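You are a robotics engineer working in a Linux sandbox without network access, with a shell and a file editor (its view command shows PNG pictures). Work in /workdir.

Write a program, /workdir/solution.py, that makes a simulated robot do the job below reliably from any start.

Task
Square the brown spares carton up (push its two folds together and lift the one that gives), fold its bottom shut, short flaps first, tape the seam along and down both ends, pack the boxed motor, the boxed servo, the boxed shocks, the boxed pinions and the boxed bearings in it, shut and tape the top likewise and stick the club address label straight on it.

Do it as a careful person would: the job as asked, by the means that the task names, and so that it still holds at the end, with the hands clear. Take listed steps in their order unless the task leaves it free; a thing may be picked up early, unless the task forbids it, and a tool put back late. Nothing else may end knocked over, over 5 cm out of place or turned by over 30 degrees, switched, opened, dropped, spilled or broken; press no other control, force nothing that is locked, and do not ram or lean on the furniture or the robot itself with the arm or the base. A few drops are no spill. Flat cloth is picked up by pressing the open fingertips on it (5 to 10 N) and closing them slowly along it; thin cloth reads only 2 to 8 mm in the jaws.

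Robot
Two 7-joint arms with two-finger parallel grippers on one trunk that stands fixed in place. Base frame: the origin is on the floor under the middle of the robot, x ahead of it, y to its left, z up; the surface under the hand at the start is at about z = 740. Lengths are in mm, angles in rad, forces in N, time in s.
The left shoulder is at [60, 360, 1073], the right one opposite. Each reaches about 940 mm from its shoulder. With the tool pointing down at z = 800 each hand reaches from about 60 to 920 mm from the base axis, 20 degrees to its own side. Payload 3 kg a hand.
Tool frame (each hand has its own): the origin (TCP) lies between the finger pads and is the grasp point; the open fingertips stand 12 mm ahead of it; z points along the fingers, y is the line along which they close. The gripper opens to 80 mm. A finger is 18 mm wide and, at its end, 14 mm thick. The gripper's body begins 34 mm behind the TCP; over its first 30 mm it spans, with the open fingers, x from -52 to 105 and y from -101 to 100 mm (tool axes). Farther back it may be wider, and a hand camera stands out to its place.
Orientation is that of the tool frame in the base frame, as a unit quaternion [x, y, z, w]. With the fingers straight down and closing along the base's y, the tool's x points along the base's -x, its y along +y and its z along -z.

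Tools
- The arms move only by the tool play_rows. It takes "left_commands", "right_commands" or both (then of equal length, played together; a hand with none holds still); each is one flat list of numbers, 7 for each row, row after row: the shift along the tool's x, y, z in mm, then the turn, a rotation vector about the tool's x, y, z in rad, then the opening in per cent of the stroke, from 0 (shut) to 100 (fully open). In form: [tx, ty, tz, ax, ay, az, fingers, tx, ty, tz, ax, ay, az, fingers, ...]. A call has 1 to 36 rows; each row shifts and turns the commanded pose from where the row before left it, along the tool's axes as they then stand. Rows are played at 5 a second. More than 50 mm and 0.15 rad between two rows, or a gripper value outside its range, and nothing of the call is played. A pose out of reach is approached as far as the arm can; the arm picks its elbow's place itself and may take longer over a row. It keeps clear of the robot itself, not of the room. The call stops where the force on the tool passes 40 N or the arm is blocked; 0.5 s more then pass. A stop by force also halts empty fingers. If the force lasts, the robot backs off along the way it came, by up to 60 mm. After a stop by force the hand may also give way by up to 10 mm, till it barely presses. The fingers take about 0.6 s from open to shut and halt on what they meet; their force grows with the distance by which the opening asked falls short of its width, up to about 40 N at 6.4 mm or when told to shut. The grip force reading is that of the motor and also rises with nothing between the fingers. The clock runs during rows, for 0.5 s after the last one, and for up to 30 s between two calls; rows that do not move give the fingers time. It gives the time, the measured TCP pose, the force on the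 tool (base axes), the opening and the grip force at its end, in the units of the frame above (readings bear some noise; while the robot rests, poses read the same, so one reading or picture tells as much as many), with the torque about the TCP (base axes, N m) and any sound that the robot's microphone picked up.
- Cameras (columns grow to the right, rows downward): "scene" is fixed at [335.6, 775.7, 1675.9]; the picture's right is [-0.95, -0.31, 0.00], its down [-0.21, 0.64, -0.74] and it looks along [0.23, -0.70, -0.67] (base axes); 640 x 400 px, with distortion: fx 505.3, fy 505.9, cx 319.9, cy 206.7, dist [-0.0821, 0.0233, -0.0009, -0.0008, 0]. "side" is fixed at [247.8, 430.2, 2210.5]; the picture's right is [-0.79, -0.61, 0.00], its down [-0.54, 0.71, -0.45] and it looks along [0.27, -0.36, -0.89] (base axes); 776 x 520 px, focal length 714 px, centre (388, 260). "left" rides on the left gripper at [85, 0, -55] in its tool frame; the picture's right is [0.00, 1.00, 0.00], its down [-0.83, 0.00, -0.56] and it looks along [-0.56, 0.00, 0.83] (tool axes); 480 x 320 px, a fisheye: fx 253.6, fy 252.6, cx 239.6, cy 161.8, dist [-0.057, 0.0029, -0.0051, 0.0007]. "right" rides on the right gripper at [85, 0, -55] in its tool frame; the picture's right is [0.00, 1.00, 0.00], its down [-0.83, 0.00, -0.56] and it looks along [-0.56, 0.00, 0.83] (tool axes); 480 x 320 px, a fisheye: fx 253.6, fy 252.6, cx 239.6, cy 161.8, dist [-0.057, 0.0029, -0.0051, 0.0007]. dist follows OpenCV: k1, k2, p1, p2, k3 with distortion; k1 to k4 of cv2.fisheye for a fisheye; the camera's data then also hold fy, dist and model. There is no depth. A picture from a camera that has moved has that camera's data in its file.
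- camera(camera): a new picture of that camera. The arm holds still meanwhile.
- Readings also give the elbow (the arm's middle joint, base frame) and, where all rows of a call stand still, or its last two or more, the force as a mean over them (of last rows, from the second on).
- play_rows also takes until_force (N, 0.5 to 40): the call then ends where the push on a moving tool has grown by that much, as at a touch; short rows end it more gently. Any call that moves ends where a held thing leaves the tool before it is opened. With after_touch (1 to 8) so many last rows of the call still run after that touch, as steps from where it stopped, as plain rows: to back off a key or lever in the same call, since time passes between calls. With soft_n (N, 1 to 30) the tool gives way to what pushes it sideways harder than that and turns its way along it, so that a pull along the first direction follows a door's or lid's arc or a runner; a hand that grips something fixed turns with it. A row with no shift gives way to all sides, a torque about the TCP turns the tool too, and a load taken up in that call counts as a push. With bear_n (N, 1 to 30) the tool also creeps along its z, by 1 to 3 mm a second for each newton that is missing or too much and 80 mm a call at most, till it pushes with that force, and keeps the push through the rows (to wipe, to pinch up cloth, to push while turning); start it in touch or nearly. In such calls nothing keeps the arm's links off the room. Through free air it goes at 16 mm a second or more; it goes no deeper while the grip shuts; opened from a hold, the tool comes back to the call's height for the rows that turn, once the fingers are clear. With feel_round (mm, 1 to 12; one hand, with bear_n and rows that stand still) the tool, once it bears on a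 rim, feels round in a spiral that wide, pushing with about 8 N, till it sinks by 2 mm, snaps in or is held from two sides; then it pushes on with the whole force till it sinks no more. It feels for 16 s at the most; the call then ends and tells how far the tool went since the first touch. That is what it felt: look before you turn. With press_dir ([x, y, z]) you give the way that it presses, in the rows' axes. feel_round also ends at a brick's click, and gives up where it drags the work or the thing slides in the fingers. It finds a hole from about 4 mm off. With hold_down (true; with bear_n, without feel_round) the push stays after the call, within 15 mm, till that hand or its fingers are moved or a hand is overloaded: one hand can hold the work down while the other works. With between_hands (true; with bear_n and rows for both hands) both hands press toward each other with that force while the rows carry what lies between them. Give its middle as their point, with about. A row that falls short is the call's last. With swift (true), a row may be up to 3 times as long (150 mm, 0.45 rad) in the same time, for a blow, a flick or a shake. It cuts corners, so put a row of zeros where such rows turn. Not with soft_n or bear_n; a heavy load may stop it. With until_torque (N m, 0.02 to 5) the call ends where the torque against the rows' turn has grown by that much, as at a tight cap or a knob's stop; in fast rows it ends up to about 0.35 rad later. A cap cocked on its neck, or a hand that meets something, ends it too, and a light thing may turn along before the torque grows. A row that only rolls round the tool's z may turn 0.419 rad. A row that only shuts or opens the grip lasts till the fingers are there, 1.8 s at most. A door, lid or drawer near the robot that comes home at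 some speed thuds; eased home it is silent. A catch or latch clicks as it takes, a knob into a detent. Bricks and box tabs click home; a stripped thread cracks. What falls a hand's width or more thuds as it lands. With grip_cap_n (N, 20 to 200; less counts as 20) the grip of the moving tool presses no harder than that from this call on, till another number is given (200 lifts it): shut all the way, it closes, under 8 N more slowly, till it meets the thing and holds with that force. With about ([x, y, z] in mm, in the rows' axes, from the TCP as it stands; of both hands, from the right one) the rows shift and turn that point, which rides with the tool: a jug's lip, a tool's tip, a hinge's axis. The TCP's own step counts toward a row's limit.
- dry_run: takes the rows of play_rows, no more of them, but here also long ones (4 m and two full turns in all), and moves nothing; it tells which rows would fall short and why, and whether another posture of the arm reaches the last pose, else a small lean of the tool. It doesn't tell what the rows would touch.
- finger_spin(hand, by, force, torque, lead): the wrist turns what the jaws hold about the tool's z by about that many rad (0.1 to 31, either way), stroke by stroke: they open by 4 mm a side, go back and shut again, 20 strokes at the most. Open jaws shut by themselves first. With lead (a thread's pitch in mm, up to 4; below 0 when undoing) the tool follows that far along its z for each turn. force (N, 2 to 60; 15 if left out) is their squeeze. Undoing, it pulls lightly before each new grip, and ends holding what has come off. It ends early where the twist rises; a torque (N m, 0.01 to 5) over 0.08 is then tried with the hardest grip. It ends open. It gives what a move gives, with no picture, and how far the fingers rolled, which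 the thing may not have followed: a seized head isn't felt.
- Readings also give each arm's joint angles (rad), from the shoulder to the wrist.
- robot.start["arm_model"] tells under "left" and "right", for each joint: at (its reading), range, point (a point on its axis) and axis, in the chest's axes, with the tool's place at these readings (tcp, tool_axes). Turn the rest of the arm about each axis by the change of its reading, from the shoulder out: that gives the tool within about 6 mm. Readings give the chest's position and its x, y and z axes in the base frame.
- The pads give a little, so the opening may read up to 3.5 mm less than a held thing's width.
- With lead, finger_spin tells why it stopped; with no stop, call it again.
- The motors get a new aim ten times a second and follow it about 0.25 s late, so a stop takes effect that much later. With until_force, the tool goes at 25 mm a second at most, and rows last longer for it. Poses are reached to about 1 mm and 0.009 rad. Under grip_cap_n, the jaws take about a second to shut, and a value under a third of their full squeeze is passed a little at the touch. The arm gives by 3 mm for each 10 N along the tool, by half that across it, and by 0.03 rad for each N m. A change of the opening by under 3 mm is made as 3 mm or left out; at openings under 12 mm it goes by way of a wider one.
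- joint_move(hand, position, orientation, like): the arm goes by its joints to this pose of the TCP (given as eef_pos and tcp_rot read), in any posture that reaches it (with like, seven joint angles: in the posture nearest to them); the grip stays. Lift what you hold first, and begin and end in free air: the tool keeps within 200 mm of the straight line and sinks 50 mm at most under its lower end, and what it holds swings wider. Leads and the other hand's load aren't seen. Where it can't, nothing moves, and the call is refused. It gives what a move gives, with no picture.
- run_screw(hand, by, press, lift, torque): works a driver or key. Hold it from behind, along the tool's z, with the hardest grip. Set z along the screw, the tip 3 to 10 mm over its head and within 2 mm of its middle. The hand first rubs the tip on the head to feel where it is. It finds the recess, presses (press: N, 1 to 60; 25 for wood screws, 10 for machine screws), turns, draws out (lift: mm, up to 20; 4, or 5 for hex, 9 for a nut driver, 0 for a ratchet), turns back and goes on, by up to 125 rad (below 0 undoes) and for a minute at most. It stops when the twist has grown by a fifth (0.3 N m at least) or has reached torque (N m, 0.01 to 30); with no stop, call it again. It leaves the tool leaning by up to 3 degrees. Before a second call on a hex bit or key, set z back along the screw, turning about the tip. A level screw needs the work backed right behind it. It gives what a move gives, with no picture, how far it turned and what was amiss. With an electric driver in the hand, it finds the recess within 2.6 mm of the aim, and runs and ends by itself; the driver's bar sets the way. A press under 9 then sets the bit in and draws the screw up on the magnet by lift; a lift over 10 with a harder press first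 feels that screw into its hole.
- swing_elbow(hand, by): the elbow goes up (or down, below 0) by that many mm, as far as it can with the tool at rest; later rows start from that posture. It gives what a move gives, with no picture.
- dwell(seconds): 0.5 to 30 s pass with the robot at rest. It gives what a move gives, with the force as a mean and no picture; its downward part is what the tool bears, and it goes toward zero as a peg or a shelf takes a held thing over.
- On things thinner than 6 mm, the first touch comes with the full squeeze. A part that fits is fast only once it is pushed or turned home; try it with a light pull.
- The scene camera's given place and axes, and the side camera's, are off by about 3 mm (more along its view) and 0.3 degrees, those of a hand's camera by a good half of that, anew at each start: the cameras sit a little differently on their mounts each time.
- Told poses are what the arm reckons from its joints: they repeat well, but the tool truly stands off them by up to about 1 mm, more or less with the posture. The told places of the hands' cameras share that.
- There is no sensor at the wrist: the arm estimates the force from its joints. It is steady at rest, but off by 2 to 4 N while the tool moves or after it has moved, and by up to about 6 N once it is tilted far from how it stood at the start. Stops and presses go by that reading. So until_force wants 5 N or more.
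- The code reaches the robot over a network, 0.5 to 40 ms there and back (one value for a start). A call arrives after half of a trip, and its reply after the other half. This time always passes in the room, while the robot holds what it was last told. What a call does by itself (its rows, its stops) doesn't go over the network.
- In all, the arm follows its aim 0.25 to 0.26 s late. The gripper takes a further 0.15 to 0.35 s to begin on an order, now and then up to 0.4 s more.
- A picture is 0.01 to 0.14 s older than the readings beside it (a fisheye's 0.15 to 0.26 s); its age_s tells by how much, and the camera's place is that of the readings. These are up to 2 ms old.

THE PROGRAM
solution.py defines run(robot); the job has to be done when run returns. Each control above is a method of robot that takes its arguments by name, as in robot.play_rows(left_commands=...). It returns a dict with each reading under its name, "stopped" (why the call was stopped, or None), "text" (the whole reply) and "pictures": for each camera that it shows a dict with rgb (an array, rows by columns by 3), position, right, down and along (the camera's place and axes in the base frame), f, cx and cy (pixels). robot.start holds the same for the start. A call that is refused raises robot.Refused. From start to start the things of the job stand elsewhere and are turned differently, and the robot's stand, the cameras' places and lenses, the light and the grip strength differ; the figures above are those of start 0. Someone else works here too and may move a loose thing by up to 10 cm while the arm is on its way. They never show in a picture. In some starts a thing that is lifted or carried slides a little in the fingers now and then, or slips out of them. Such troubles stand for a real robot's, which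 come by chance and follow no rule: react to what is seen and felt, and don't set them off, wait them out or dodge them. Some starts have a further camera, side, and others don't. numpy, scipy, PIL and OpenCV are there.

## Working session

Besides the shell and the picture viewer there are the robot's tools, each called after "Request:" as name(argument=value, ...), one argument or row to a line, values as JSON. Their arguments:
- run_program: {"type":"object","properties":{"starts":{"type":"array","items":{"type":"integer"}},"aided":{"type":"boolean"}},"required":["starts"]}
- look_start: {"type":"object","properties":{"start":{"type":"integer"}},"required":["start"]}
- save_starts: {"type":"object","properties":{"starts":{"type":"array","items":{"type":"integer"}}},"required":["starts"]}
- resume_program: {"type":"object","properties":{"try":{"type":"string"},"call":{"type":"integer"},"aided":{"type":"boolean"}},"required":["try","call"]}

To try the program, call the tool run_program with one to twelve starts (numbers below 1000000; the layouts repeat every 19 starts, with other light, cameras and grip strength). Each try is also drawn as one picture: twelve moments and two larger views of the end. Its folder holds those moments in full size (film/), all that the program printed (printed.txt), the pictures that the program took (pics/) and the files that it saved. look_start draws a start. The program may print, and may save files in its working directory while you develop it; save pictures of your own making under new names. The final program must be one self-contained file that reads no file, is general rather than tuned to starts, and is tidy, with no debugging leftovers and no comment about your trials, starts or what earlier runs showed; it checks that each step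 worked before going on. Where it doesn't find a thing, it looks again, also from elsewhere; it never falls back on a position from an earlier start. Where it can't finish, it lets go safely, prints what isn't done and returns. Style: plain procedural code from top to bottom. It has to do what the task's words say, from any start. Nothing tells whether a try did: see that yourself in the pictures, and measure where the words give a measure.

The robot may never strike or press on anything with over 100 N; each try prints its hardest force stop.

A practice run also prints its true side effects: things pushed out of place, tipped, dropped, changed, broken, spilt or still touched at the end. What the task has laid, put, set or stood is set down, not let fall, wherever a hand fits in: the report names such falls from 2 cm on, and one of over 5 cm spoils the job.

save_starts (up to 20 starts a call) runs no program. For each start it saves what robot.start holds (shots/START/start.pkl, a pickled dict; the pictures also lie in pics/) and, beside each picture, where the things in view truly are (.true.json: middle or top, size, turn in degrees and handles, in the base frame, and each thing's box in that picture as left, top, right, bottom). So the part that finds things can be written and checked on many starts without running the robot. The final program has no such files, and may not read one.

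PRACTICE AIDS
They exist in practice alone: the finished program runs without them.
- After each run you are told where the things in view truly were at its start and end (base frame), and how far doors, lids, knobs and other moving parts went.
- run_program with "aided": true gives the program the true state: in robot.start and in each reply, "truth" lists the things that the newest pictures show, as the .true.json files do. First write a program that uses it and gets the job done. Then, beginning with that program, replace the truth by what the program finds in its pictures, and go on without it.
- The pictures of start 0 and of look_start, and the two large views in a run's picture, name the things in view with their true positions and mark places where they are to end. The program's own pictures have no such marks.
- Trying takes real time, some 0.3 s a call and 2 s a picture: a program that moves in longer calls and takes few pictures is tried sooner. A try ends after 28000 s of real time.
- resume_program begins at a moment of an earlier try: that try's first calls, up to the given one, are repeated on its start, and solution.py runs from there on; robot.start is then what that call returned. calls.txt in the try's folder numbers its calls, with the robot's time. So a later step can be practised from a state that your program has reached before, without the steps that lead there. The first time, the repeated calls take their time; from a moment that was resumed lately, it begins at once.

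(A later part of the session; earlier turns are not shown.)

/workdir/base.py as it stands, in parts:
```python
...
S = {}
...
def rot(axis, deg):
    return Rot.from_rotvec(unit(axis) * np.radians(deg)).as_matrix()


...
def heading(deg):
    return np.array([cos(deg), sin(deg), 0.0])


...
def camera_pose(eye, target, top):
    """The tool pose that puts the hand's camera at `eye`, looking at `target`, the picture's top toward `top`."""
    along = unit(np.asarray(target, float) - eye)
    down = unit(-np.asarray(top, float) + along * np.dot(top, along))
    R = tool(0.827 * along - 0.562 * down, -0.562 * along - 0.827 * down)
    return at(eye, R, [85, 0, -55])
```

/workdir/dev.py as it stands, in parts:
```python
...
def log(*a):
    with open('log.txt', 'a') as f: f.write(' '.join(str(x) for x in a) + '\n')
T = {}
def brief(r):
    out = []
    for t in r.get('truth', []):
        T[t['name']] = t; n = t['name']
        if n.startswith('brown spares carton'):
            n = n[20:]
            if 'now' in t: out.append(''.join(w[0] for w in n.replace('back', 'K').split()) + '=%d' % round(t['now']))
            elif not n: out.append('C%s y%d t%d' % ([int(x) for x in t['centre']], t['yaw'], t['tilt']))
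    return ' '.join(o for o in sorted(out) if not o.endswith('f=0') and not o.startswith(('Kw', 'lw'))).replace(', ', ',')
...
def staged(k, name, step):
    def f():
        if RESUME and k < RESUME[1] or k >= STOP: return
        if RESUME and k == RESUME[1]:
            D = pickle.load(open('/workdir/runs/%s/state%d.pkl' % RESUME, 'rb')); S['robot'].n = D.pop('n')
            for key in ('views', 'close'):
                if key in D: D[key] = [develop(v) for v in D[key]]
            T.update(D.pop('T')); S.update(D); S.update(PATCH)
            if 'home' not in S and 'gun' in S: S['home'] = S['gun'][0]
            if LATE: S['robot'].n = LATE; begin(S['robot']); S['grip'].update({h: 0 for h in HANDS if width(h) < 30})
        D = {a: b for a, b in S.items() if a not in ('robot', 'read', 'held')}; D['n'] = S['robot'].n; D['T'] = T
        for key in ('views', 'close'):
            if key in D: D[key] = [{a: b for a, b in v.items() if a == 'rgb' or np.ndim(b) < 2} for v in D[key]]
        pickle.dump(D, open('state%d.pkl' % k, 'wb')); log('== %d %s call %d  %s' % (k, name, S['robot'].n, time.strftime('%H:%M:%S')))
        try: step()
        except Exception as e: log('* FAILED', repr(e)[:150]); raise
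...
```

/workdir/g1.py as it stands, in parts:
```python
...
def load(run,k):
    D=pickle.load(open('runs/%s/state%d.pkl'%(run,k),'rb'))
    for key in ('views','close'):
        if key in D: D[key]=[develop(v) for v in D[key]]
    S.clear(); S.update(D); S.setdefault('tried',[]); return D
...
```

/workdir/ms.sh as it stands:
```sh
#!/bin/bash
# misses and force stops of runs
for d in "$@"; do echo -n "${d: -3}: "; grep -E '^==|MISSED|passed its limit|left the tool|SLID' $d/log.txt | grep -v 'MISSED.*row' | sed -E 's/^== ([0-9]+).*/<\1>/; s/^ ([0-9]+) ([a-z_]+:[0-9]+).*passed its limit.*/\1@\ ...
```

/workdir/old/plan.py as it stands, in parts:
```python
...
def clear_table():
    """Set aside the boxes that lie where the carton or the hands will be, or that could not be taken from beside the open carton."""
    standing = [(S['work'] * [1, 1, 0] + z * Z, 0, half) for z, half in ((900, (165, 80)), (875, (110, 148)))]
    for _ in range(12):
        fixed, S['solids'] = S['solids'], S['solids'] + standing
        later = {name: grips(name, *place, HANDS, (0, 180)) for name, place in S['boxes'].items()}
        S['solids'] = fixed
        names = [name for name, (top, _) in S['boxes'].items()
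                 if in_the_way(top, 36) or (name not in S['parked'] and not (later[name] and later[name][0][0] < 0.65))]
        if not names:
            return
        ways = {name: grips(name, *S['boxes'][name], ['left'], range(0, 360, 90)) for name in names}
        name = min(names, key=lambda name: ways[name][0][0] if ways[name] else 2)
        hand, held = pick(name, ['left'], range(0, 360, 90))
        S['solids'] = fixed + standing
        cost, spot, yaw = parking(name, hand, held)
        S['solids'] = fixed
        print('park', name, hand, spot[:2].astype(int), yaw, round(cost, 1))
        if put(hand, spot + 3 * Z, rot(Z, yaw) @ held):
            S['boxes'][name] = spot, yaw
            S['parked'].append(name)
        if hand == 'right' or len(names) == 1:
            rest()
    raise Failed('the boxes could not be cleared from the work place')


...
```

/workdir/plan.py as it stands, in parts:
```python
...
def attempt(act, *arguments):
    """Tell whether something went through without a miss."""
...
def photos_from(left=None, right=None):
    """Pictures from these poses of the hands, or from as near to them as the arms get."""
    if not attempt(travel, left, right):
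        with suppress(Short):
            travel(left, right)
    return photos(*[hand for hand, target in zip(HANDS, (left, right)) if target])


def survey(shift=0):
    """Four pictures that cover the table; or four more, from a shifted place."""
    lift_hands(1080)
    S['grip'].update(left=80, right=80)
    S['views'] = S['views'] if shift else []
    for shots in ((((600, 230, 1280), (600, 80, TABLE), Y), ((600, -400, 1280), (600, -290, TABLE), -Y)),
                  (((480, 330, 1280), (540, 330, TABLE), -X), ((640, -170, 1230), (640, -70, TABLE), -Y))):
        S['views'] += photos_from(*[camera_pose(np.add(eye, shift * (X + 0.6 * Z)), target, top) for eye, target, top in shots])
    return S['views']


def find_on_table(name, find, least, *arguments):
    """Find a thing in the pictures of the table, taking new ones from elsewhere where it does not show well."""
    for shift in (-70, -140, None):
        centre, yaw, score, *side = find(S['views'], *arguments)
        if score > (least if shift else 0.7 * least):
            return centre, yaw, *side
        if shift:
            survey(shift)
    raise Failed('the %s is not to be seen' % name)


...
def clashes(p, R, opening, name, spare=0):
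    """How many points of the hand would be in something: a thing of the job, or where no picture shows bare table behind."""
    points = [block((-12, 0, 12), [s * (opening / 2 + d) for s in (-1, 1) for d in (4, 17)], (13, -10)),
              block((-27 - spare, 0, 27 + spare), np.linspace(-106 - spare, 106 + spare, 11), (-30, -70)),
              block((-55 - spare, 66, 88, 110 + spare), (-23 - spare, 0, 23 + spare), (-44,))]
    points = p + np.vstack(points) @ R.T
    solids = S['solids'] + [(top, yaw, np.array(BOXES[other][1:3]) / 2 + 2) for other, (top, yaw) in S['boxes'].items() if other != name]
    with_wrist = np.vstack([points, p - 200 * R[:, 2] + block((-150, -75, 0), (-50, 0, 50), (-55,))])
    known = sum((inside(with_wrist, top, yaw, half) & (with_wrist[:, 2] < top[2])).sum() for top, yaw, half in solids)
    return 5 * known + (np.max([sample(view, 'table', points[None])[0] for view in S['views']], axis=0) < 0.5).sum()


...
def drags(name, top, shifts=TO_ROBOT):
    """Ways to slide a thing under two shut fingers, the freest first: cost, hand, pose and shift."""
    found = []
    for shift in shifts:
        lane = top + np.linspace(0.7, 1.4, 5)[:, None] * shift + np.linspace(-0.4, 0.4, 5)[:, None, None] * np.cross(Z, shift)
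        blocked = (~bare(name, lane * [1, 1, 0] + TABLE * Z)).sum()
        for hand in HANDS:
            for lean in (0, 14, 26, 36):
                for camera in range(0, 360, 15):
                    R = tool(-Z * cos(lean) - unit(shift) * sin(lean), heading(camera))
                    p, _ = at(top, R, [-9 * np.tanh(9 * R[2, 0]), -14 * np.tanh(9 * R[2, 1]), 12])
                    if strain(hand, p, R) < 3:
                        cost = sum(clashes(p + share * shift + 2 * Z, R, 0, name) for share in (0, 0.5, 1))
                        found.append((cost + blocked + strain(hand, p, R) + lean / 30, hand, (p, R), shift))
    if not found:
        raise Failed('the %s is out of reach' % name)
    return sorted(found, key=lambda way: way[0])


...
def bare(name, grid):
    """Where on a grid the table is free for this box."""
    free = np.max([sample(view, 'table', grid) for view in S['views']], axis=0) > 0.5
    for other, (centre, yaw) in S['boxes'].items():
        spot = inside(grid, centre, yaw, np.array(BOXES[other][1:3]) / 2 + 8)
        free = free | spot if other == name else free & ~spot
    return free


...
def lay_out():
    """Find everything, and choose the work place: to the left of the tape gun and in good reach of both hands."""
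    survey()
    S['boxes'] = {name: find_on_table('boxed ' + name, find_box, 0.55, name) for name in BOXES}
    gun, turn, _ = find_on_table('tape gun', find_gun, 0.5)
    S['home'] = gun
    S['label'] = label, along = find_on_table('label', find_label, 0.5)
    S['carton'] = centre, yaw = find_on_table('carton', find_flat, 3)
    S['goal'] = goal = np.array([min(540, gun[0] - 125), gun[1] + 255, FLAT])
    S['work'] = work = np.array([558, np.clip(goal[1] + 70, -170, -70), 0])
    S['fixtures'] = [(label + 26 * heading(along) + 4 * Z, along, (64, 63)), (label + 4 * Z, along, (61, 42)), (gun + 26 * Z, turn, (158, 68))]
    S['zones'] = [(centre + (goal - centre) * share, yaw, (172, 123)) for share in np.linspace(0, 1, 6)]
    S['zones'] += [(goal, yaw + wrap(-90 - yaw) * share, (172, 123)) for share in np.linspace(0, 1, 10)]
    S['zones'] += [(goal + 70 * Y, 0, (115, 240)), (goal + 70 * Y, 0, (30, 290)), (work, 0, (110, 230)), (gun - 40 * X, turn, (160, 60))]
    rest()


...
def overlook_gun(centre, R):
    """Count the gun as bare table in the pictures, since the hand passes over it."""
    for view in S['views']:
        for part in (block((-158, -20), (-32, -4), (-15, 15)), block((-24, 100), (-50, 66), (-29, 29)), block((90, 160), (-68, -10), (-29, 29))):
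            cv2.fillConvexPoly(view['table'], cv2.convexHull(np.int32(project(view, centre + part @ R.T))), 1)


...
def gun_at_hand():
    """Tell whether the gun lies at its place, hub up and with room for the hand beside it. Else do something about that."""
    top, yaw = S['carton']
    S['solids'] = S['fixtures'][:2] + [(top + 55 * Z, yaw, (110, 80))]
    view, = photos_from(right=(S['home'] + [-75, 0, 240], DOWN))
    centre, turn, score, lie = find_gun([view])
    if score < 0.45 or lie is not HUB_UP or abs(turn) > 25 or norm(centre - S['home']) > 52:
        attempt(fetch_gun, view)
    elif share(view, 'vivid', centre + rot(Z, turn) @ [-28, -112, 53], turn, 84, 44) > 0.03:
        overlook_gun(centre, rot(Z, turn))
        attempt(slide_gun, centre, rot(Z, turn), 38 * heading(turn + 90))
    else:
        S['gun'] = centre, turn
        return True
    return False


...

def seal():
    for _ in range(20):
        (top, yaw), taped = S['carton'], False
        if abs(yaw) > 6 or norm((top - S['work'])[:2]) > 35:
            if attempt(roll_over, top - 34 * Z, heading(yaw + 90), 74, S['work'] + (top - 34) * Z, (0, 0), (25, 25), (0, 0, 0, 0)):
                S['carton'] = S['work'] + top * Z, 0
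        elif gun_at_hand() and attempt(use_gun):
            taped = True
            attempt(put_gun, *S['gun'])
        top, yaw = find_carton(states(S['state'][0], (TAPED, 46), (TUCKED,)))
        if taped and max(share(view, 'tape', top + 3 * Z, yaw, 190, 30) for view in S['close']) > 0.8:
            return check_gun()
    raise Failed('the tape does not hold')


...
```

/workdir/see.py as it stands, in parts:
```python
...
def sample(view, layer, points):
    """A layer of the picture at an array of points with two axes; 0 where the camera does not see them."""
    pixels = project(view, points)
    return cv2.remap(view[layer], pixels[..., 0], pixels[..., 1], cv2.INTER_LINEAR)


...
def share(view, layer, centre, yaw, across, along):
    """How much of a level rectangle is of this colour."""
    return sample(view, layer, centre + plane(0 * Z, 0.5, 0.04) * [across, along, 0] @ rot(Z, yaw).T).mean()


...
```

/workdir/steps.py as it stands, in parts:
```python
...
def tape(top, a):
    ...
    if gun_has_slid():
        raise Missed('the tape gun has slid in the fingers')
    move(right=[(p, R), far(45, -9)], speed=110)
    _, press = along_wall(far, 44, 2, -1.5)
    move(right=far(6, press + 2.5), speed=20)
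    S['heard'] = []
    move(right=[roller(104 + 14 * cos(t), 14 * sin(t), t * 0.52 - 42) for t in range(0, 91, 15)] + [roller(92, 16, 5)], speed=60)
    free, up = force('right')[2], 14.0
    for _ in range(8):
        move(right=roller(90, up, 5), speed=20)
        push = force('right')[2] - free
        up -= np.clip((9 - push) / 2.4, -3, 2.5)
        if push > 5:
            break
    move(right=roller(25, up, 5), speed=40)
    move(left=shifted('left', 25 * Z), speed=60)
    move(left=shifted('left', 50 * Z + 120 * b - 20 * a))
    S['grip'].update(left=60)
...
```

View /workdir/runs/091_start186/film.png

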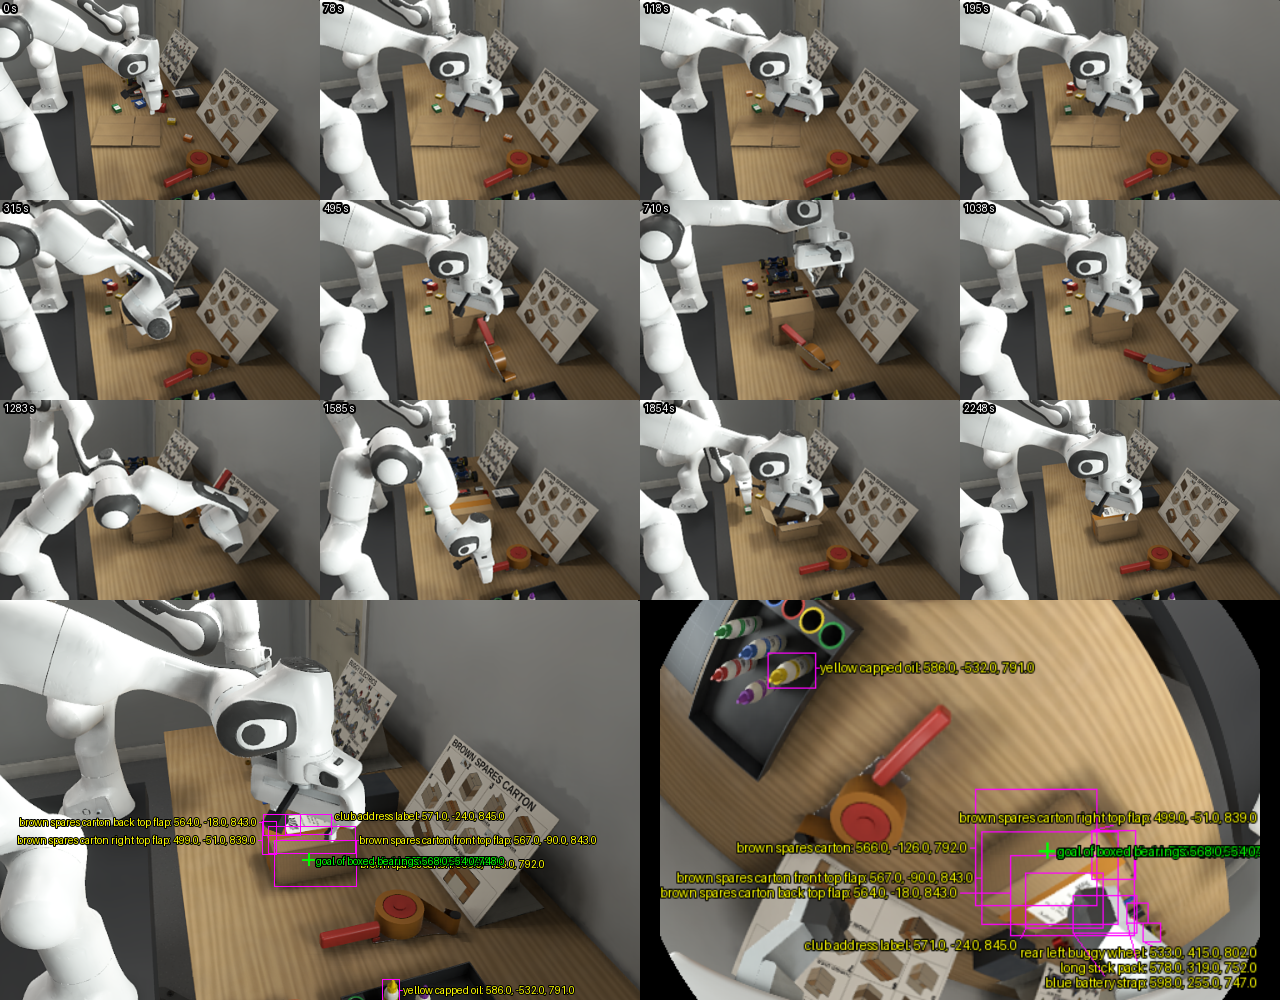

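```bash
cd /workdir; mkdir -p old/v091; cp base.py see.py steps.py plan.py old/v091/; python3 - <<'E'
s=open('plan.py').read()
def rep(a,b,n=1):
    global s
    assert s.count(a)==n,(a,s.count(a))
    s=s.replace(a,b)
rep("S['views'] = S['views'] if shift else []","S['survey'] = S['survey'] if shift else []")
rep("""        S['views'] += photos_from(*[camera_pose(np.add(eye, shift * (X + 0.6 * Z)), target, top) for eye, target, top in shots])
    return S['views']
""","""        S['survey'] += photos_from(*[camera_pose(np.add(eye, shift * (X + 0.6 * Z)), target, top) for eye, target, top in shots])
    return S['survey']


def shows_table(points):
    \"\"\"Behind which of these points some picture, old or new, shows bare table.\"\"\"
    return np.max([sample(view, 'table', points) for view in S['views'] + S['survey']], axis=0) > 0.5
""")
rep("find(S['views'], *arguments)","find(S['survey'], *arguments)")
rep("(np.max([sample(view, 'table', points[None])[0] for view in S['views']], axis=0) < 0.5).sum()","(~shows_table(points[None])).sum()")
rep("free = np.max([sample(view, 'table', grid) for view in S['views']], axis=0) > 0.5","free = shows_table(grid)")
rep("""    S['carton'] = centre, yaw = find_on_table('carton', find_flat, 3)
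""","""    S['carton'] = centre, yaw = find_on_table('carton', find_flat, 3)
    S['views'], S['survey'] = S['survey'], []
""")
rep("    for view in S['views']:\n","    for view in S['views'] + S['survey']:\n")
rep("for lean in (0, 14, 26, 36):","for lean in (14, 26, 36):")
rep("""    elif share(view, 'vivid', centre + rot(Z, turn) @ [-28, -112, 53], turn, 84, 44) > 0.03:
        overlook_gun(centre, rot(Z, turn))
        attempt(slide_gun, centre, rot(Z, turn), 38 * heading(turn + 90))
""","""    elif (centre - S['home'])[1] < 30 and share(view, 'vivid', centre + rot(Z, turn) @ [-28, -112, 53], turn, 84, 44) > 0.03:
        overlook_gun(centre, rot(Z, turn))
        attempt(slide_gun, centre, rot(Z, turn), (S['home'] + 40 - centre) * Y)
""")
rep("""        for _ in range(8):
            if gun_at_hand():""","""        for _ in range(12):
            if gun_at_hand():""")
rep("""def seal():
    for _ in range(20):""","""def seal():
    for _ in range(30):""")
open('plan.py','w').write(s)
s=open('dev.py').read()
rep("for key in ('views', 'close'):","for key in ('views', 'close', 'survey'):",2)
rep("""        T[t['name']] = t; n = t['name']
""","""        n = t['name']; old = T.get(n); T[n] = t
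        if old and not n.startswith(('brown', 'boxed', 'red tape', 'club')):
            d = np.linalg.norm(np.subtract(t.get('centre', [0]), old.get('centre', [0]))); a = abs(t.get('now', 0) - old.get('now', 0))
            if d > 1.5 or a > 0.5: log('* KNOCK', n, round(d, 1), round(a, 1))
""")
open('dev.py','w').write(s)
E
sed -i "s/for key in ('views','close')/for key in ('views','close','survey')/" g1.py; sed -i 's/MISSED|passed/MISSED|KNOCK|passed/' ms.sh; grep -n "S\['views'\]\|S\['survey'\]" plan.py | cut -c1-140; ./mk.sh
```

```text
60:    S['survey'] = S['survey'] if shift else []
63:        S['survey'] += photos_from(*[camera_pose(np.add(eye, shift * (X + 0.6 * Z)), target, top) for eye, target, top in shots])
64:    return S['survey']
69:    return np.max([sample(view, 'table', points) for view in S['views'] + S['survey']], axis=0) > 0.5
75:        centre, yaw, score, *side = find(S['survey'], *arguments)
188:    S['views'] += photos(hand)
189:    seen, turned, score = find_box(S['views'][-1:], name, top)
327:    S['views'], S['survey'] = S['survey'], []
423:    for view in S['views'] + S['survey']:
```

Request:
run_program(
  starts=[182,185,183,198,199,200,201,202,204,220,223,190],
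  aided=true,
)

```text
start 182: the program ran to its end; ended at 444 s after 246 calls; force stops 1, the hardest at 40 N; side effects: none; picture: runs/092_start182/film.png
truly, at the start (base frame, mm): brown spares carton middle [520.0, -183.0, 742.0], turned -107.0 degrees; boxed motor middle [691.0, -30.0, 760.0], turned -114.0 degrees; brown spares carton inside top [477.0, -170.0, 813.0], turned -107.0 degrees; boxed servo middle [441.0, 39.0, 753.0], turned 172.0 degrees; boxed shocks middle [717.0, -210.0, 751.0], turned -28.0 degrees; boxed pinions middle [598.0, -18.0, 750.0], turned -13.0 degrees; boxed bearings middle [811.0, -107.0, 752.0], turned 22.0 degrees; club address label middle [836.0, 22.0, 815.0], turned -74.0 degrees; rear left buggy wheel middle [533.0, 265.0, 802.0], turned to -0.0 degrees (shut 0.0, open 360.0); long stick pack middle [578.0, 169.0, 752.0], turned 0.0 degrees; blue battery strap middle [598.0, 105.0, 747.0], turned 0.0 degrees; rear right buggy wheel middle [707.0, 265.0, 802.0], turned to -0.0 degrees (shut 0.0, open 360.0); silver buggy motor middle [712.0, 171.0, 758.0], turned 0.0 degrees; red finned motor clamp middle [732.0, 107.0, 757.0], turned -90.0 degrees; brown spares carton back wall middle [479.0, -317.0, 751.0], turned to 178.0 degrees (shut 90.0, open 0.0); brown spares carton right wall middle [470.0, -346.0, 744.0], turned to 2.0 degrees (shut 90.0, open 0.0)
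truly, at the end (base frame, mm): brown spares carton middle [541.0, -229.0, 742.0], turned -89.0 degrees; boxed motor middle [389.0, 109.0, 760.0], turned -180.0 degrees; brown spares carton inside top [496.0, -230.0, 813.0], turned -89.0 degrees; boxed servo middle [351.0, 20.0, 753.0], turned 0.0 degrees; boxed shocks middle [719.0, -360.0, 751.0], turned 135.0 degrees; boxed pinions middle [431.0, 169.0, 750.0], turned -45.0 degrees; boxed bearings middle [360.0, -511.0, 752.0], turned -45.0 degrees; club address label middle [836.0, 22.0, 815.0], turned -74.0 degrees; brown spares carton back bottom flap middle [457.0, -367.0, 776.0], turned to -0.0 degrees (shut 90.0, open 0.0); rear left buggy wheel middle [533.0, 265.0, 802.0], turned to -0.0 degrees (shut 0.0, open 360.0); brown spares carton back wall middle [543.0, -366.0, 776.0], turned to 167.3 degrees (shut 90.0, open 0.0); brown spares carton right bottom flap middle [461.0, -399.0, 757.0], turned to -0.0 degrees (shut 90.0, open 0.0); brown spares carton right wall middle [543.0, -398.0, 757.0], turned to 12.7 degrees (shut 90.0, open 0.0); long stick pack middle [578.0, 169.0, 752.0], turned 0.0 degrees; brown spares carton back top flap middle [629.0, -365.0, 776.0], turned to -0.0 degrees (shut 90.0, open 0.0); blue battery strap middle [598.0, 105.0, 747.0], turned 0.0 degrees
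truly, parts that move: rear left buggy wheel turns from 0 (shut) to 360 (open) degrees: -0 at the start, -0 to -0 on the way, -0 at the end; rear right buggy wheel turns from 0 (shut) to 360 (open) degrees: -0 at the start, -0 to -0 on the way, -0 at the end; brown spares carton back wall turns from 90 (shut) to 0 (open) degrees: 178 at the start, 167.3 to 178 on the way, 167.3 at the end; brown spares carton right wall turns from 90 (shut) to 0 (open) degrees: 2 at the start, 2 to 12.7 on the way, 12.7 at the end; brown spares carton back bottom flap turns from 90 (shut) to 0 (open) degrees: 0 at the start, 0 to 0 on the way, -0 at the end; brown spares carton right bottom flap turns from 90 (shut) to 0 (open) degrees: -0 at the start, -0 to -0 on the way, -0 at the end; brown spares carton back top flap turns from 90 (shut) to 0 (open) degrees: 0 at the start, 0 to 0 on the way, -0 at the end; brown spares carton left top flap turns from 90 (shut) to 0 (open) degrees: 0 at the start, 0 to 0 on the way, 0 at the end
Stopped: the flat carton does not slide into place. Not done: square the carton up, stand it bottom up, open the bottom flaps, fold the bottom, tape the bottom, turn the carton over, open the top flaps, pack the boxes, fold the top, tape the top, stick the label on.

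start 185: the program ran to its end; ended at 1239 s after 685 calls; force stops 0; side effects: boxed motor was let fall 2 cm into its place; boxed servo was let fall 4 cm into its place; picture: runs/092_start185/film.png
truly, at the start (base frame, mm): brown spares carton middle [596.0, -179.0, 742.0], turned -102.0 degrees; boxed motor middle [651.0, 68.0, 760.0], turned 166.0 degrees; brown spares carton inside top [552.0, -170.0, 813.0], turned -102.0 degrees; boxed servo middle [446.0, -32.0, 753.0], turned -113.0 degrees; boxed shocks middle [681.0, -21.0, 751.0], turned 115.0 degrees; boxed pinions middle [583.0, -11.0, 750.0], turned -76.0 degrees; boxed bearings middle [759.0, -114.0, 752.0], turned 88.0 degrees; club address label middle [806.0, 46.0, 815.0], turned -87.0 degrees; brown spares carton back bottom flap middle [483.0, -298.0, 751.0], turned to 0.0 degrees (shut 90.0, open 0.0); red finned motor clamp middle [732.0, 157.0, 757.0], turned -90.0 degrees; blue battery strap middle [598.0, 155.0, 747.0], turned 0.0 degrees; brown spares carton right bottom flap middle [480.0, -329.0, 744.0], turned to -0.0 degrees (shut 90.0, open 0.0); brown spares carton back wall middle [567.0, -316.0, 751.0], turned to 178.0 degrees (shut 90.0, open 0.0); silver buggy motor middle [712.0, 221.0, 758.0], turned 0.0 degrees; rear right buggy wheel middle [707.0, 315.0, 802.0], turned to -0.0 degrees (shut 0.0, open 360.0); long stick pack middle [578.0, 219.0, 752.0], turned 0.0 degrees
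truly, at the end (base frame, mm): brown spares carton middle [561.0, -239.0, 792.0], turned 177.0 degrees; boxed motor middle [562.0, -205.0, 765.0], turned -93.0 degrees; brown spares carton inside top [565.0, -168.0, 748.0], turned 177.0 degrees; boxed servo middle [566.0, -153.0, 758.0], turned -93.0 degrees; boxed shocks middle [564.0, -153.0, 782.0], turned -92.0 degrees; boxed pinions middle [563.0, -205.0, 795.0], turned 178.0 degrees; boxed bearings middle [565.0, -154.0, 805.0], turned 177.0 degrees; club address label middle [568.0, -141.0, 845.0], turned -93.0 degrees; rear left buggy wheel middle [533.0, 315.0, 802.0], turned to -0.0 degrees (shut 0.0, open 360.0); brown spares carton back top flap middle [563.0, -131.0, 843.0], turned to 90.3 degrees (shut 90.0, open 0.0); long stick pack middle [578.0, 219.0, 752.0], turned 0.0 degrees; red tape gun middle [626.0, -488.0, 769.0], turned -2.0 degrees; brown spares carton front top flap middle [563.0, -204.0, 843.0], turned to 90.3 degrees (shut 90.0, open 0.0); blue battery strap middle [598.0, 155.0, 747.0], turned 0.0 degrees; yellow capped oil middle [586.0, -632.0, 791.0], turned -90.0 degrees; brown spares carton back wall middle [565.0, -96.0, 792.0], turned to 91.5 degrees (shut 90.0, open 0.0)
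truly, parts that move: brown spares carton back bottom flap turns from 90 (shut) to 0 (open) degrees: 0 at the start, -92.8 to 90.4 on the way, 90 at the end; brown spares carton right bottom flap turns from 90 (shut) to 0 (open) degrees: -0 at the start, -0 to 146.9 on the way, 89.7 at the end; brown spares carton back wall turns from 90 (shut) to 0 (open) degrees: 178 at the start, 45.8 to 178 on the way, 91.5 at the end; rear right buggy wheel turns from 0 (shut) to 360 (open) degrees: -0 at the start, -0 to -0 on the way, -0 at the end; rear left buggy wheel turns from 0 (shut) to 360 (open) degrees: -0 at the start, -0 to -0 on the way, -0 at the end; brown spares carton back top flap turns from 90 (shut) to 0 (open) degrees: 0 at the start, -119.4 to 90.4 on the way, 90.3 at the end; brown spares carton left wall turns from 90 (shut) to 0 (open) degrees: 2 at the start, 2 to 99 on the way, 88.5 at the end; brown spares carton left top flap turns from 90 (shut) to 0 (open) degrees: 0 at the start, -84.4 to 149.4 on the way, 90.2 at the end

start 183: the program ran to its end; ended at 1115 s after 591 calls; force stops 0; side effects: boxed servo was let fall 3 cm into its place; picture: runs/092_start183/film.png
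truly, at the start (base frame, mm): boxed motor middle [520.0, 135.0, 760.0], turned 173.0 degrees; brown spares carton inside top [638.0, -126.0, 814.0], turned -108.0 degrees; boxed servo middle [515.0, 45.0, 753.0], turned -65.0 degrees; boxed shocks middle [425.0, 120.0, 751.0], turned 14.0 degrees; boxed pinions middle [621.0, 33.0, 750.0], turned -18.0 degrees; boxed bearings middle [711.0, 79.0, 752.0], turned 127.0 degrees; club address label middle [825.0, 138.0, 815.0], turned -87.0 degrees; brown spares carton back bottom flap middle [556.0, -247.0, 751.0], turned to 0.0 degrees (shut 90.0, open 0.0); brown spares carton right bottom flap middle [551.0, -276.0, 744.0], turned to -0.0 degrees (shut 90.0, open 0.0); brown spares carton back wall middle [638.0, -273.0, 751.0], turned to 178.0 degrees (shut 90.0, open 0.0); rear left buggy wheel middle [533.0, 365.0, 802.0], turned to -0.0 degrees (shut 0.0, open 360.0); brown spares carton right wall middle [629.0, -302.0, 744.0], turned to 2.0 degrees (shut 90.0, open 0.0); long stick pack middle [578.0, 269.0, 752.0], turned 0.0 degrees; blue battery strap middle [598.0, 205.0, 747.0], turned 0.0 degrees; red tape gun middle [620.0, -451.0, 769.0], turned 8.0 degrees; brown spares carton front bottom flap middle [599.0, -113.0, 742.0], turned to 0.0 degrees (shut 90.0, open 0.0)
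truly, at the end (base frame, mm): brown spares carton middle [547.0, -205.0, 792.0], turned 177.0 degrees; boxed motor middle [547.0, -173.0, 765.0], turned 88.0 degrees; brown spares carton inside top [551.0, -133.0, 748.0], turned 177.0 degrees; boxed servo middle [552.0, -119.0, 756.0], turned 88.0 degrees; boxed shocks middle [552.0, -120.0, 780.0], turned -92.0 degrees; boxed pinions middle [548.0, -175.0, 795.0], turned -2.0 degrees; boxed bearings middle [553.0, -116.0, 803.0], turned -2.0 degrees; club address label middle [549.0, -107.0, 845.0], turned -92.0 degrees; rear left buggy wheel middle [533.0, 365.0, 802.0], turned to -0.0 degrees (shut 0.0, open 360.0); brown spares carton front top flap middle [549.0, -169.0, 843.0], turned to 90.2 degrees (shut 90.0, open 0.0); red tape gun middle [617.0, -416.0, 769.0], turned 13.0 degrees; brown spares carton back top flap middle [550.0, -97.0, 843.0], turned to 90.2 degrees (shut 90.0, open 0.0); blue battery strap middle [598.0, 205.0, 747.0], turned 0.0 degrees; long stick pack middle [578.0, 269.0, 752.0], turned 0.0 degrees; yellow capped oil middle [586.0, -582.0, 791.0], turned -90.0 degrees; brown spares carton back wall middle [552.0, -61.0, 792.0], turned to 91.1 degrees (shut 90.0, open 0.0)
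truly, parts that move: brown spares carton back bottom flap turns from 90 (shut) to 0 (open) degrees: 0 at the start, -93.8 to 90.3 on the way, 90 at the end; brown spares carton right bottom flap turns from 90 (shut) to 0 (open) degrees: -0 at the start, -0 to 147 on the way, 89.7 at the end; brown spares carton back wall turns from 90 (shut) to 0 (open) degrees: 178 at the start, 45.7 to 178 on the way, 91.1 at the end; rear left buggy wheel turns from 0 (shut) to 360 (open) degrees: -0 at the start, -0 to -0 on the way, -0 at the end; brown spares carton right wall turns from 90 (shut) to 0 (open) degrees: 2 at the start, 2 to 134.3 on the way, 88.9 at the end; brown spares carton front bottom flap turns from 90 (shut) to 0 (open) degrees: 0 at the start, -93.7 to 90.4 on the way, 90 at the end; brown spares carton left bottom flap turns from 90 (shut) to 0 (open) degrees: 0 at the start, 0 to 144 on the way, 89.7 at the end; brown spares carton left wall turns from 90 (shut) to 0 (open) degrees: 2 at the start, 2 to 134.3 on the way, 88.9 at the end

start 198: the program ran to its end; ended at 262 s after 123 calls; force stops 0; side effects: none; picture: runs/092_start198/film.png
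truly, at the start (base frame, mm): brown spares carton middle [549.0, -82.0, 742.0], turned -92.0 degrees; boxed motor middle [483.0, 188.0, 760.0], turned 128.0 degrees; brown spares carton inside top [504.0, -81.0, 813.0], turned -92.0 degrees; boxed servo middle [605.0, 142.0, 753.0], turned -39.0 degrees; boxed shocks middle [710.0, 103.0, 751.0], turned 34.0 degrees; boxed pinions middle [419.0, 65.0, 750.0], turned -47.0 degrees; boxed bearings middle [762.0, -72.0, 752.0], turned -163.0 degrees; club address label middle [848.0, 153.0, 815.0], turned -89.0 degrees; rear left buggy wheel middle [533.0, 415.0, 802.0], turned to -0.0 degrees (shut 0.0, open 360.0); rear right buggy wheel middle [707.0, 415.0, 802.0], turned to -0.0 degrees (shut 0.0, open 360.0); long stick pack middle [578.0, 319.0, 752.0], turned 0.0 degrees; blue battery strap middle [598.0, 255.0, 747.0], turned 0.0 degrees; silver buggy motor middle [712.0, 321.0, 758.0], turned 0.0 degrees; red finned motor clamp middle [732.0, 257.0, 757.0], turned -90.0 degrees; brown spares carton back bottom flap middle [458.0, -219.0, 751.0], turned to 0.0 degrees (shut 90.0, open 0.0); brown spares carton right bottom flap middle [461.0, -250.0, 744.0], turned to -0.0 degrees (shut 90.0, open 0.0)
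truly, at the end (base frame, mm): brown spares carton middle [549.0, -88.0, 742.0], turned -91.0 degrees; boxed motor middle [403.0, 238.0, 760.0], turned 135.0 degrees; brown spares carton inside top [504.0, -87.0, 813.0], turned -91.0 degrees; boxed servo middle [699.0, 204.0, 753.0], turned -179.0 degrees; boxed shocks middle [473.0, 326.0, 751.0], turned 0.0 degrees; boxed pinions middle [357.0, 126.0, 750.0], turned -90.0 degrees; boxed bearings middle [359.0, -276.0, 752.0], turned 0.0 degrees; club address label middle [848.0, 153.0, 815.0], turned -89.0 degrees; brown spares carton right bottom flap middle [464.0, -187.0, 814.0], turned to 0.0 degrees (shut 90.0, open 0.0); brown spares carton right wall middle [546.0, -189.0, 814.0], turned to 91.1 degrees (shut 90.0, open 0.0); brown spares carton left bottom flap middle [469.0, 17.0, 814.0], turned to -0.0 degrees (shut 90.0, open 0.0); brown spares carton back bottom flap middle [463.0, -83.0, 885.0], turned to 0.0 degrees (shut 90.0, open 0.0); brown spares carton left wall middle [551.0, 15.0, 814.0], turned to 91.1 degrees (shut 90.0, open 0.0); brown spares carton back wall middle [549.0, -86.0, 885.0], turned to 88.9 degrees (shut 90.0, open 0.0); rear left buggy wheel middle [533.0, 415.0, 802.0], turned to -0.0 degrees (shut 0.0, open 360.0); brown spares carton right top flap middle [629.0, -191.0, 814.0], turned to 0.0 degrees (shut 90.0, open 0.0)
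truly, parts that move: rear left buggy wheel turns from 0 (shut) to 360 (open) degrees: -0 at the start, -0 to -0 on the way, -0 at the end; rear right buggy wheel turns from 0 (shut) to 360 (open) degrees: -0 at the start, -0 to -0 on the way, -0 at the end; brown spares carton back bottom flap turns from 90 (shut) to 0 (open) degrees: 0 at the start, 0 to 0 on the way, 0 at the end; brown spares carton right bottom flap turns from 90 (shut) to 0 (open) degrees: -0 at the start, -0 to -0 on the way, 0 at the end; brown spares carton back wall turns from 90 (shut) to 0 (open) degrees: 178 at the start, 45.8 to 178 on the way, 88.9 at the end; brown spares carton left top flap turns from 90 (shut) to 0 (open) degrees: 0 at the start, 0 to 0 on the way, -0 at the end; brown spares carton front top flap turns from 90 (shut) to 0 (open) degrees: 0 at the start, 0 to 0.2 on the way, 0.2 at the end; brown spares carton back top flap turns from 90 (shut) to 0 (open) degrees: 0 at the start, 0 to 0 on the way, 0 at the end
Stopped: the carton does not look as it should. Not done: square the carton up, stand it bottom up, open the bottom flaps, fold the bottom, tape the bottom, turn the carton over, open the top flaps, pack the boxes, fold the top, tape the top, stick the label on.

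start 199: the program ran to its end; ended at 1127 s after 595 calls; force stops 0; side effects: boxed servo was let fall 4 cm into its place; picture: runs/092_start199/film.png
truly, at the start (base frame, mm): boxed motor middle [610.0, 8.0, 760.0], turned -67.0 degrees; brown spares carton inside top [588.0, -202.0, 813.0], turned -145.0 degrees; boxed servo middle [677.0, 86.0, 753.0], turned -75.0 degrees; boxed shocks middle [428.0, 19.0, 751.0], turned -86.0 degrees; boxed pinions middle [787.0, -48.0, 750.0], turned 72.0 degrees; boxed bearings middle [703.0, -5.0, 752.0], turned 173.0 degrees; club address label middle [849.0, 87.0, 815.0], turned -89.0 degrees; brown spares carton back top flap middle [547.0, -390.0, 751.0], turned to 0.0 degrees (shut 90.0, open 0.0); brown spares carton back wall middle [498.0, -318.0, 751.0], turned to 178.0 degrees (shut 90.0, open 0.0); brown spares carton back bottom flap middle [449.0, -247.0, 751.0], turned to 0.0 degrees (shut 90.0, open 0.0); brown spares carton front top flap middle [662.0, -310.0, 742.0], turned to 0.0 degrees (shut 90.0, open 0.0); red tape gun middle [648.0, -506.0, 769.0], turned 1.0 degrees; rear left buggy wheel middle [583.0, 315.0, 802.0], turned to -0.0 degrees (shut 0.0, open 360.0); brown spares carton right bottom flap middle [426.0, -268.0, 744.0], turned to -0.0 degrees (shut 90.0, open 0.0); brown spares carton left top flap middle [685.0, -290.0, 748.0], turned to 0.0 degrees (shut 90.0, open 0.0); long stick pack middle [628.0, 219.0, 752.0], turned 0.0 degrees
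truly, at the end (base frame, mm): brown spares carton middle [547.0, -245.0, 792.0], turned 179.0 degrees; boxed motor middle [548.0, -213.0, 765.0], turned 90.0 degrees; brown spares carton inside top [549.0, -173.0, 748.0], turned 179.0 degrees; boxed servo middle [548.0, -156.0, 756.0], turned -91.0 degrees; boxed shocks middle [549.0, -159.0, 780.0], turned -91.0 degrees; boxed pinions middle [549.0, -211.0, 795.0], turned -1.0 degrees; boxed bearings middle [550.0, -159.0, 803.0], turned 179.0 degrees; club address label middle [548.0, -147.0, 845.0], turned -91.0 degrees; brown spares carton front top flap middle [548.0, -209.0, 843.0], turned to 90.3 degrees (shut 90.0, open 0.0); rear left buggy wheel middle [583.0, 315.0, 802.0], turned to -0.0 degrees (shut 0.0, open 360.0); brown spares carton back top flap middle [547.0, -137.0, 843.0], turned to 90.3 degrees (shut 90.0, open 0.0); brown spares carton back wall middle [548.0, -101.0, 792.0], turned to 91.2 degrees (shut 90.0, open 0.0); red tape gun middle [648.0, -473.0, 769.0], turned 1.0 degrees; long stick pack middle [628.0, 219.0, 752.0], turned 0.0 degrees; blue battery strap middle [648.0, 155.0, 747.0], turned 0.0 degrees; brown spares carton right top flap middle [481.0, -171.0, 839.0], turned to 90.0 degrees (shut 90.0, open 0.0)
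truly, parts that move: brown spares carton back top flap turns from 90 (shut) to 0 (open) degrees: 0 at the start, -121.2 to 90.4 on the way, 90.3 at the end; brown spares carton back wall turns from 90 (shut) to 0 (open) degrees: 178 at the start, 46.2 to 178 on the way, 91.2 at the end; brown spares carton back bottom flap turns from 90 (shut) to 0 (open) degrees: 0 at the start, -92.7 to 90.3 on the way, 90 at the end; brown spares carton front top flap turns from 90 (shut) to 0 (open) degrees: 0 at the start, -121.3 to 90.4 on the way, 90.3 at the end; rear left buggy wheel turns from 0 (shut) to 360 (open) degrees: -0 at the start, -0 to -0 on the way, -0 at the end; brown spares carton right bottom flap turns from 90 (shut) to 0 (open) degrees: -0 at the start, -0 to 144.9 on the way, 89.7 at the end; brown spares carton left top flap turns from 90 (shut) to 0 (open) degrees: 0 at the start, -84.9 to 148.8 on the way, 90 at the end; brown spares carton left bottom flap turns from 90 (shut) to 0 (open) degrees: 0 at the start, 0 to 142 on the way, 89.7 at the end

start 200: the program ran to its end; ended at 1126 s after 591 calls; force stops 0; side effects: boxed motor was let fall 2 cm into its place; boxed servo was let fall 4 cm into its place; picture: runs/092_start200/film.png
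truly, at the start (base frame, mm): brown spares carton middle [553.0, -124.0, 742.0], turned -63.0 degrees; boxed motor middle [727.0, 60.0, 760.0], turned 171.0 degrees; brown spares carton inside top [514.0, -144.0, 813.0], turned -63.0 degrees; boxed servo middle [440.0, 106.0, 753.0], turned -46.0 degrees; boxed shocks middle [598.0, 118.0, 751.0], turned 62.0 degrees; boxed pinions middle [520.0, 60.0, 750.0], turned 74.0 degrees; boxed bearings middle [832.0, -16.0, 752.0], turned 159.0 degrees; club address label middle [824.0, 118.0, 815.0], turned -69.0 degrees; brown spares carton back bottom flap middle [541.0, -288.0, 751.0], turned to 0.0 degrees (shut 90.0, open 0.0); brown spares carton right bottom flap middle [558.0, -313.0, 744.0], turned to -0.0 degrees (shut 90.0, open 0.0); brown spares carton back wall middle [618.0, -248.0, 751.0], turned to 178.0 degrees (shut 90.0, open 0.0); brown spares carton right wall middle [632.0, -275.0, 744.0], turned to 2.0 degrees (shut 90.0, open 0.0); brown spares carton front bottom flap middle [477.0, -164.0, 742.0], turned to 0.0 degrees (shut 90.0, open 0.0); red tape gun middle [614.0, -438.0, 769.0], turned 10.0 degrees; brown spares carton left bottom flap middle [466.0, -135.0, 748.0], turned to 0.0 degrees (shut 90.0, open 0.0); rear left buggy wheel middle [533.0, 365.0, 802.0], turned to -0.0 degrees (shut 0.0, open 360.0)
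truly, at the end (base frame, mm): brown spares carton middle [552.0, -182.0, 792.0], turned 178.0 degrees; boxed motor middle [553.0, -150.0, 765.0], turned -92.0 degrees; brown spares carton inside top [555.0, -110.0, 748.0], turned 178.0 degrees; boxed servo middle [553.0, -93.0, 756.0], turned -92.0 degrees; boxed shocks middle [552.0, -95.0, 780.0], turned -93.0 degrees; boxed pinions middle [552.0, -147.0, 795.0], turned 178.0 degrees; boxed bearings middle [552.0, -94.0, 803.0], turned 177.0 degrees; club address label middle [554.0, -83.0, 845.0], turned -92.0 degrees; brown spares carton back top flap middle [554.0, -74.0, 843.0], turned to 90.3 degrees (shut 90.0, open 0.0); red tape gun middle [618.0, -396.0, 769.0], turned 11.0 degrees; long stick pack middle [578.0, 269.0, 752.0], turned 0.0 degrees; blue battery strap middle [598.0, 205.0, 747.0], turned 0.0 degrees; brown spares carton front top flap middle [553.0, -146.0, 843.0], turned to 90.3 degrees (shut 90.0, open 0.0); yellow capped oil middle [586.0, -582.0, 791.0], turned -90.0 degrees; brown spares carton back wall middle [555.0, -38.0, 792.0], turned to 91.1 degrees (shut 90.0, open 0.0); brown spares carton right top flap middle [487.0, -107.0, 839.0], turned to 90.7 degrees (shut 90.0, open 0.0)
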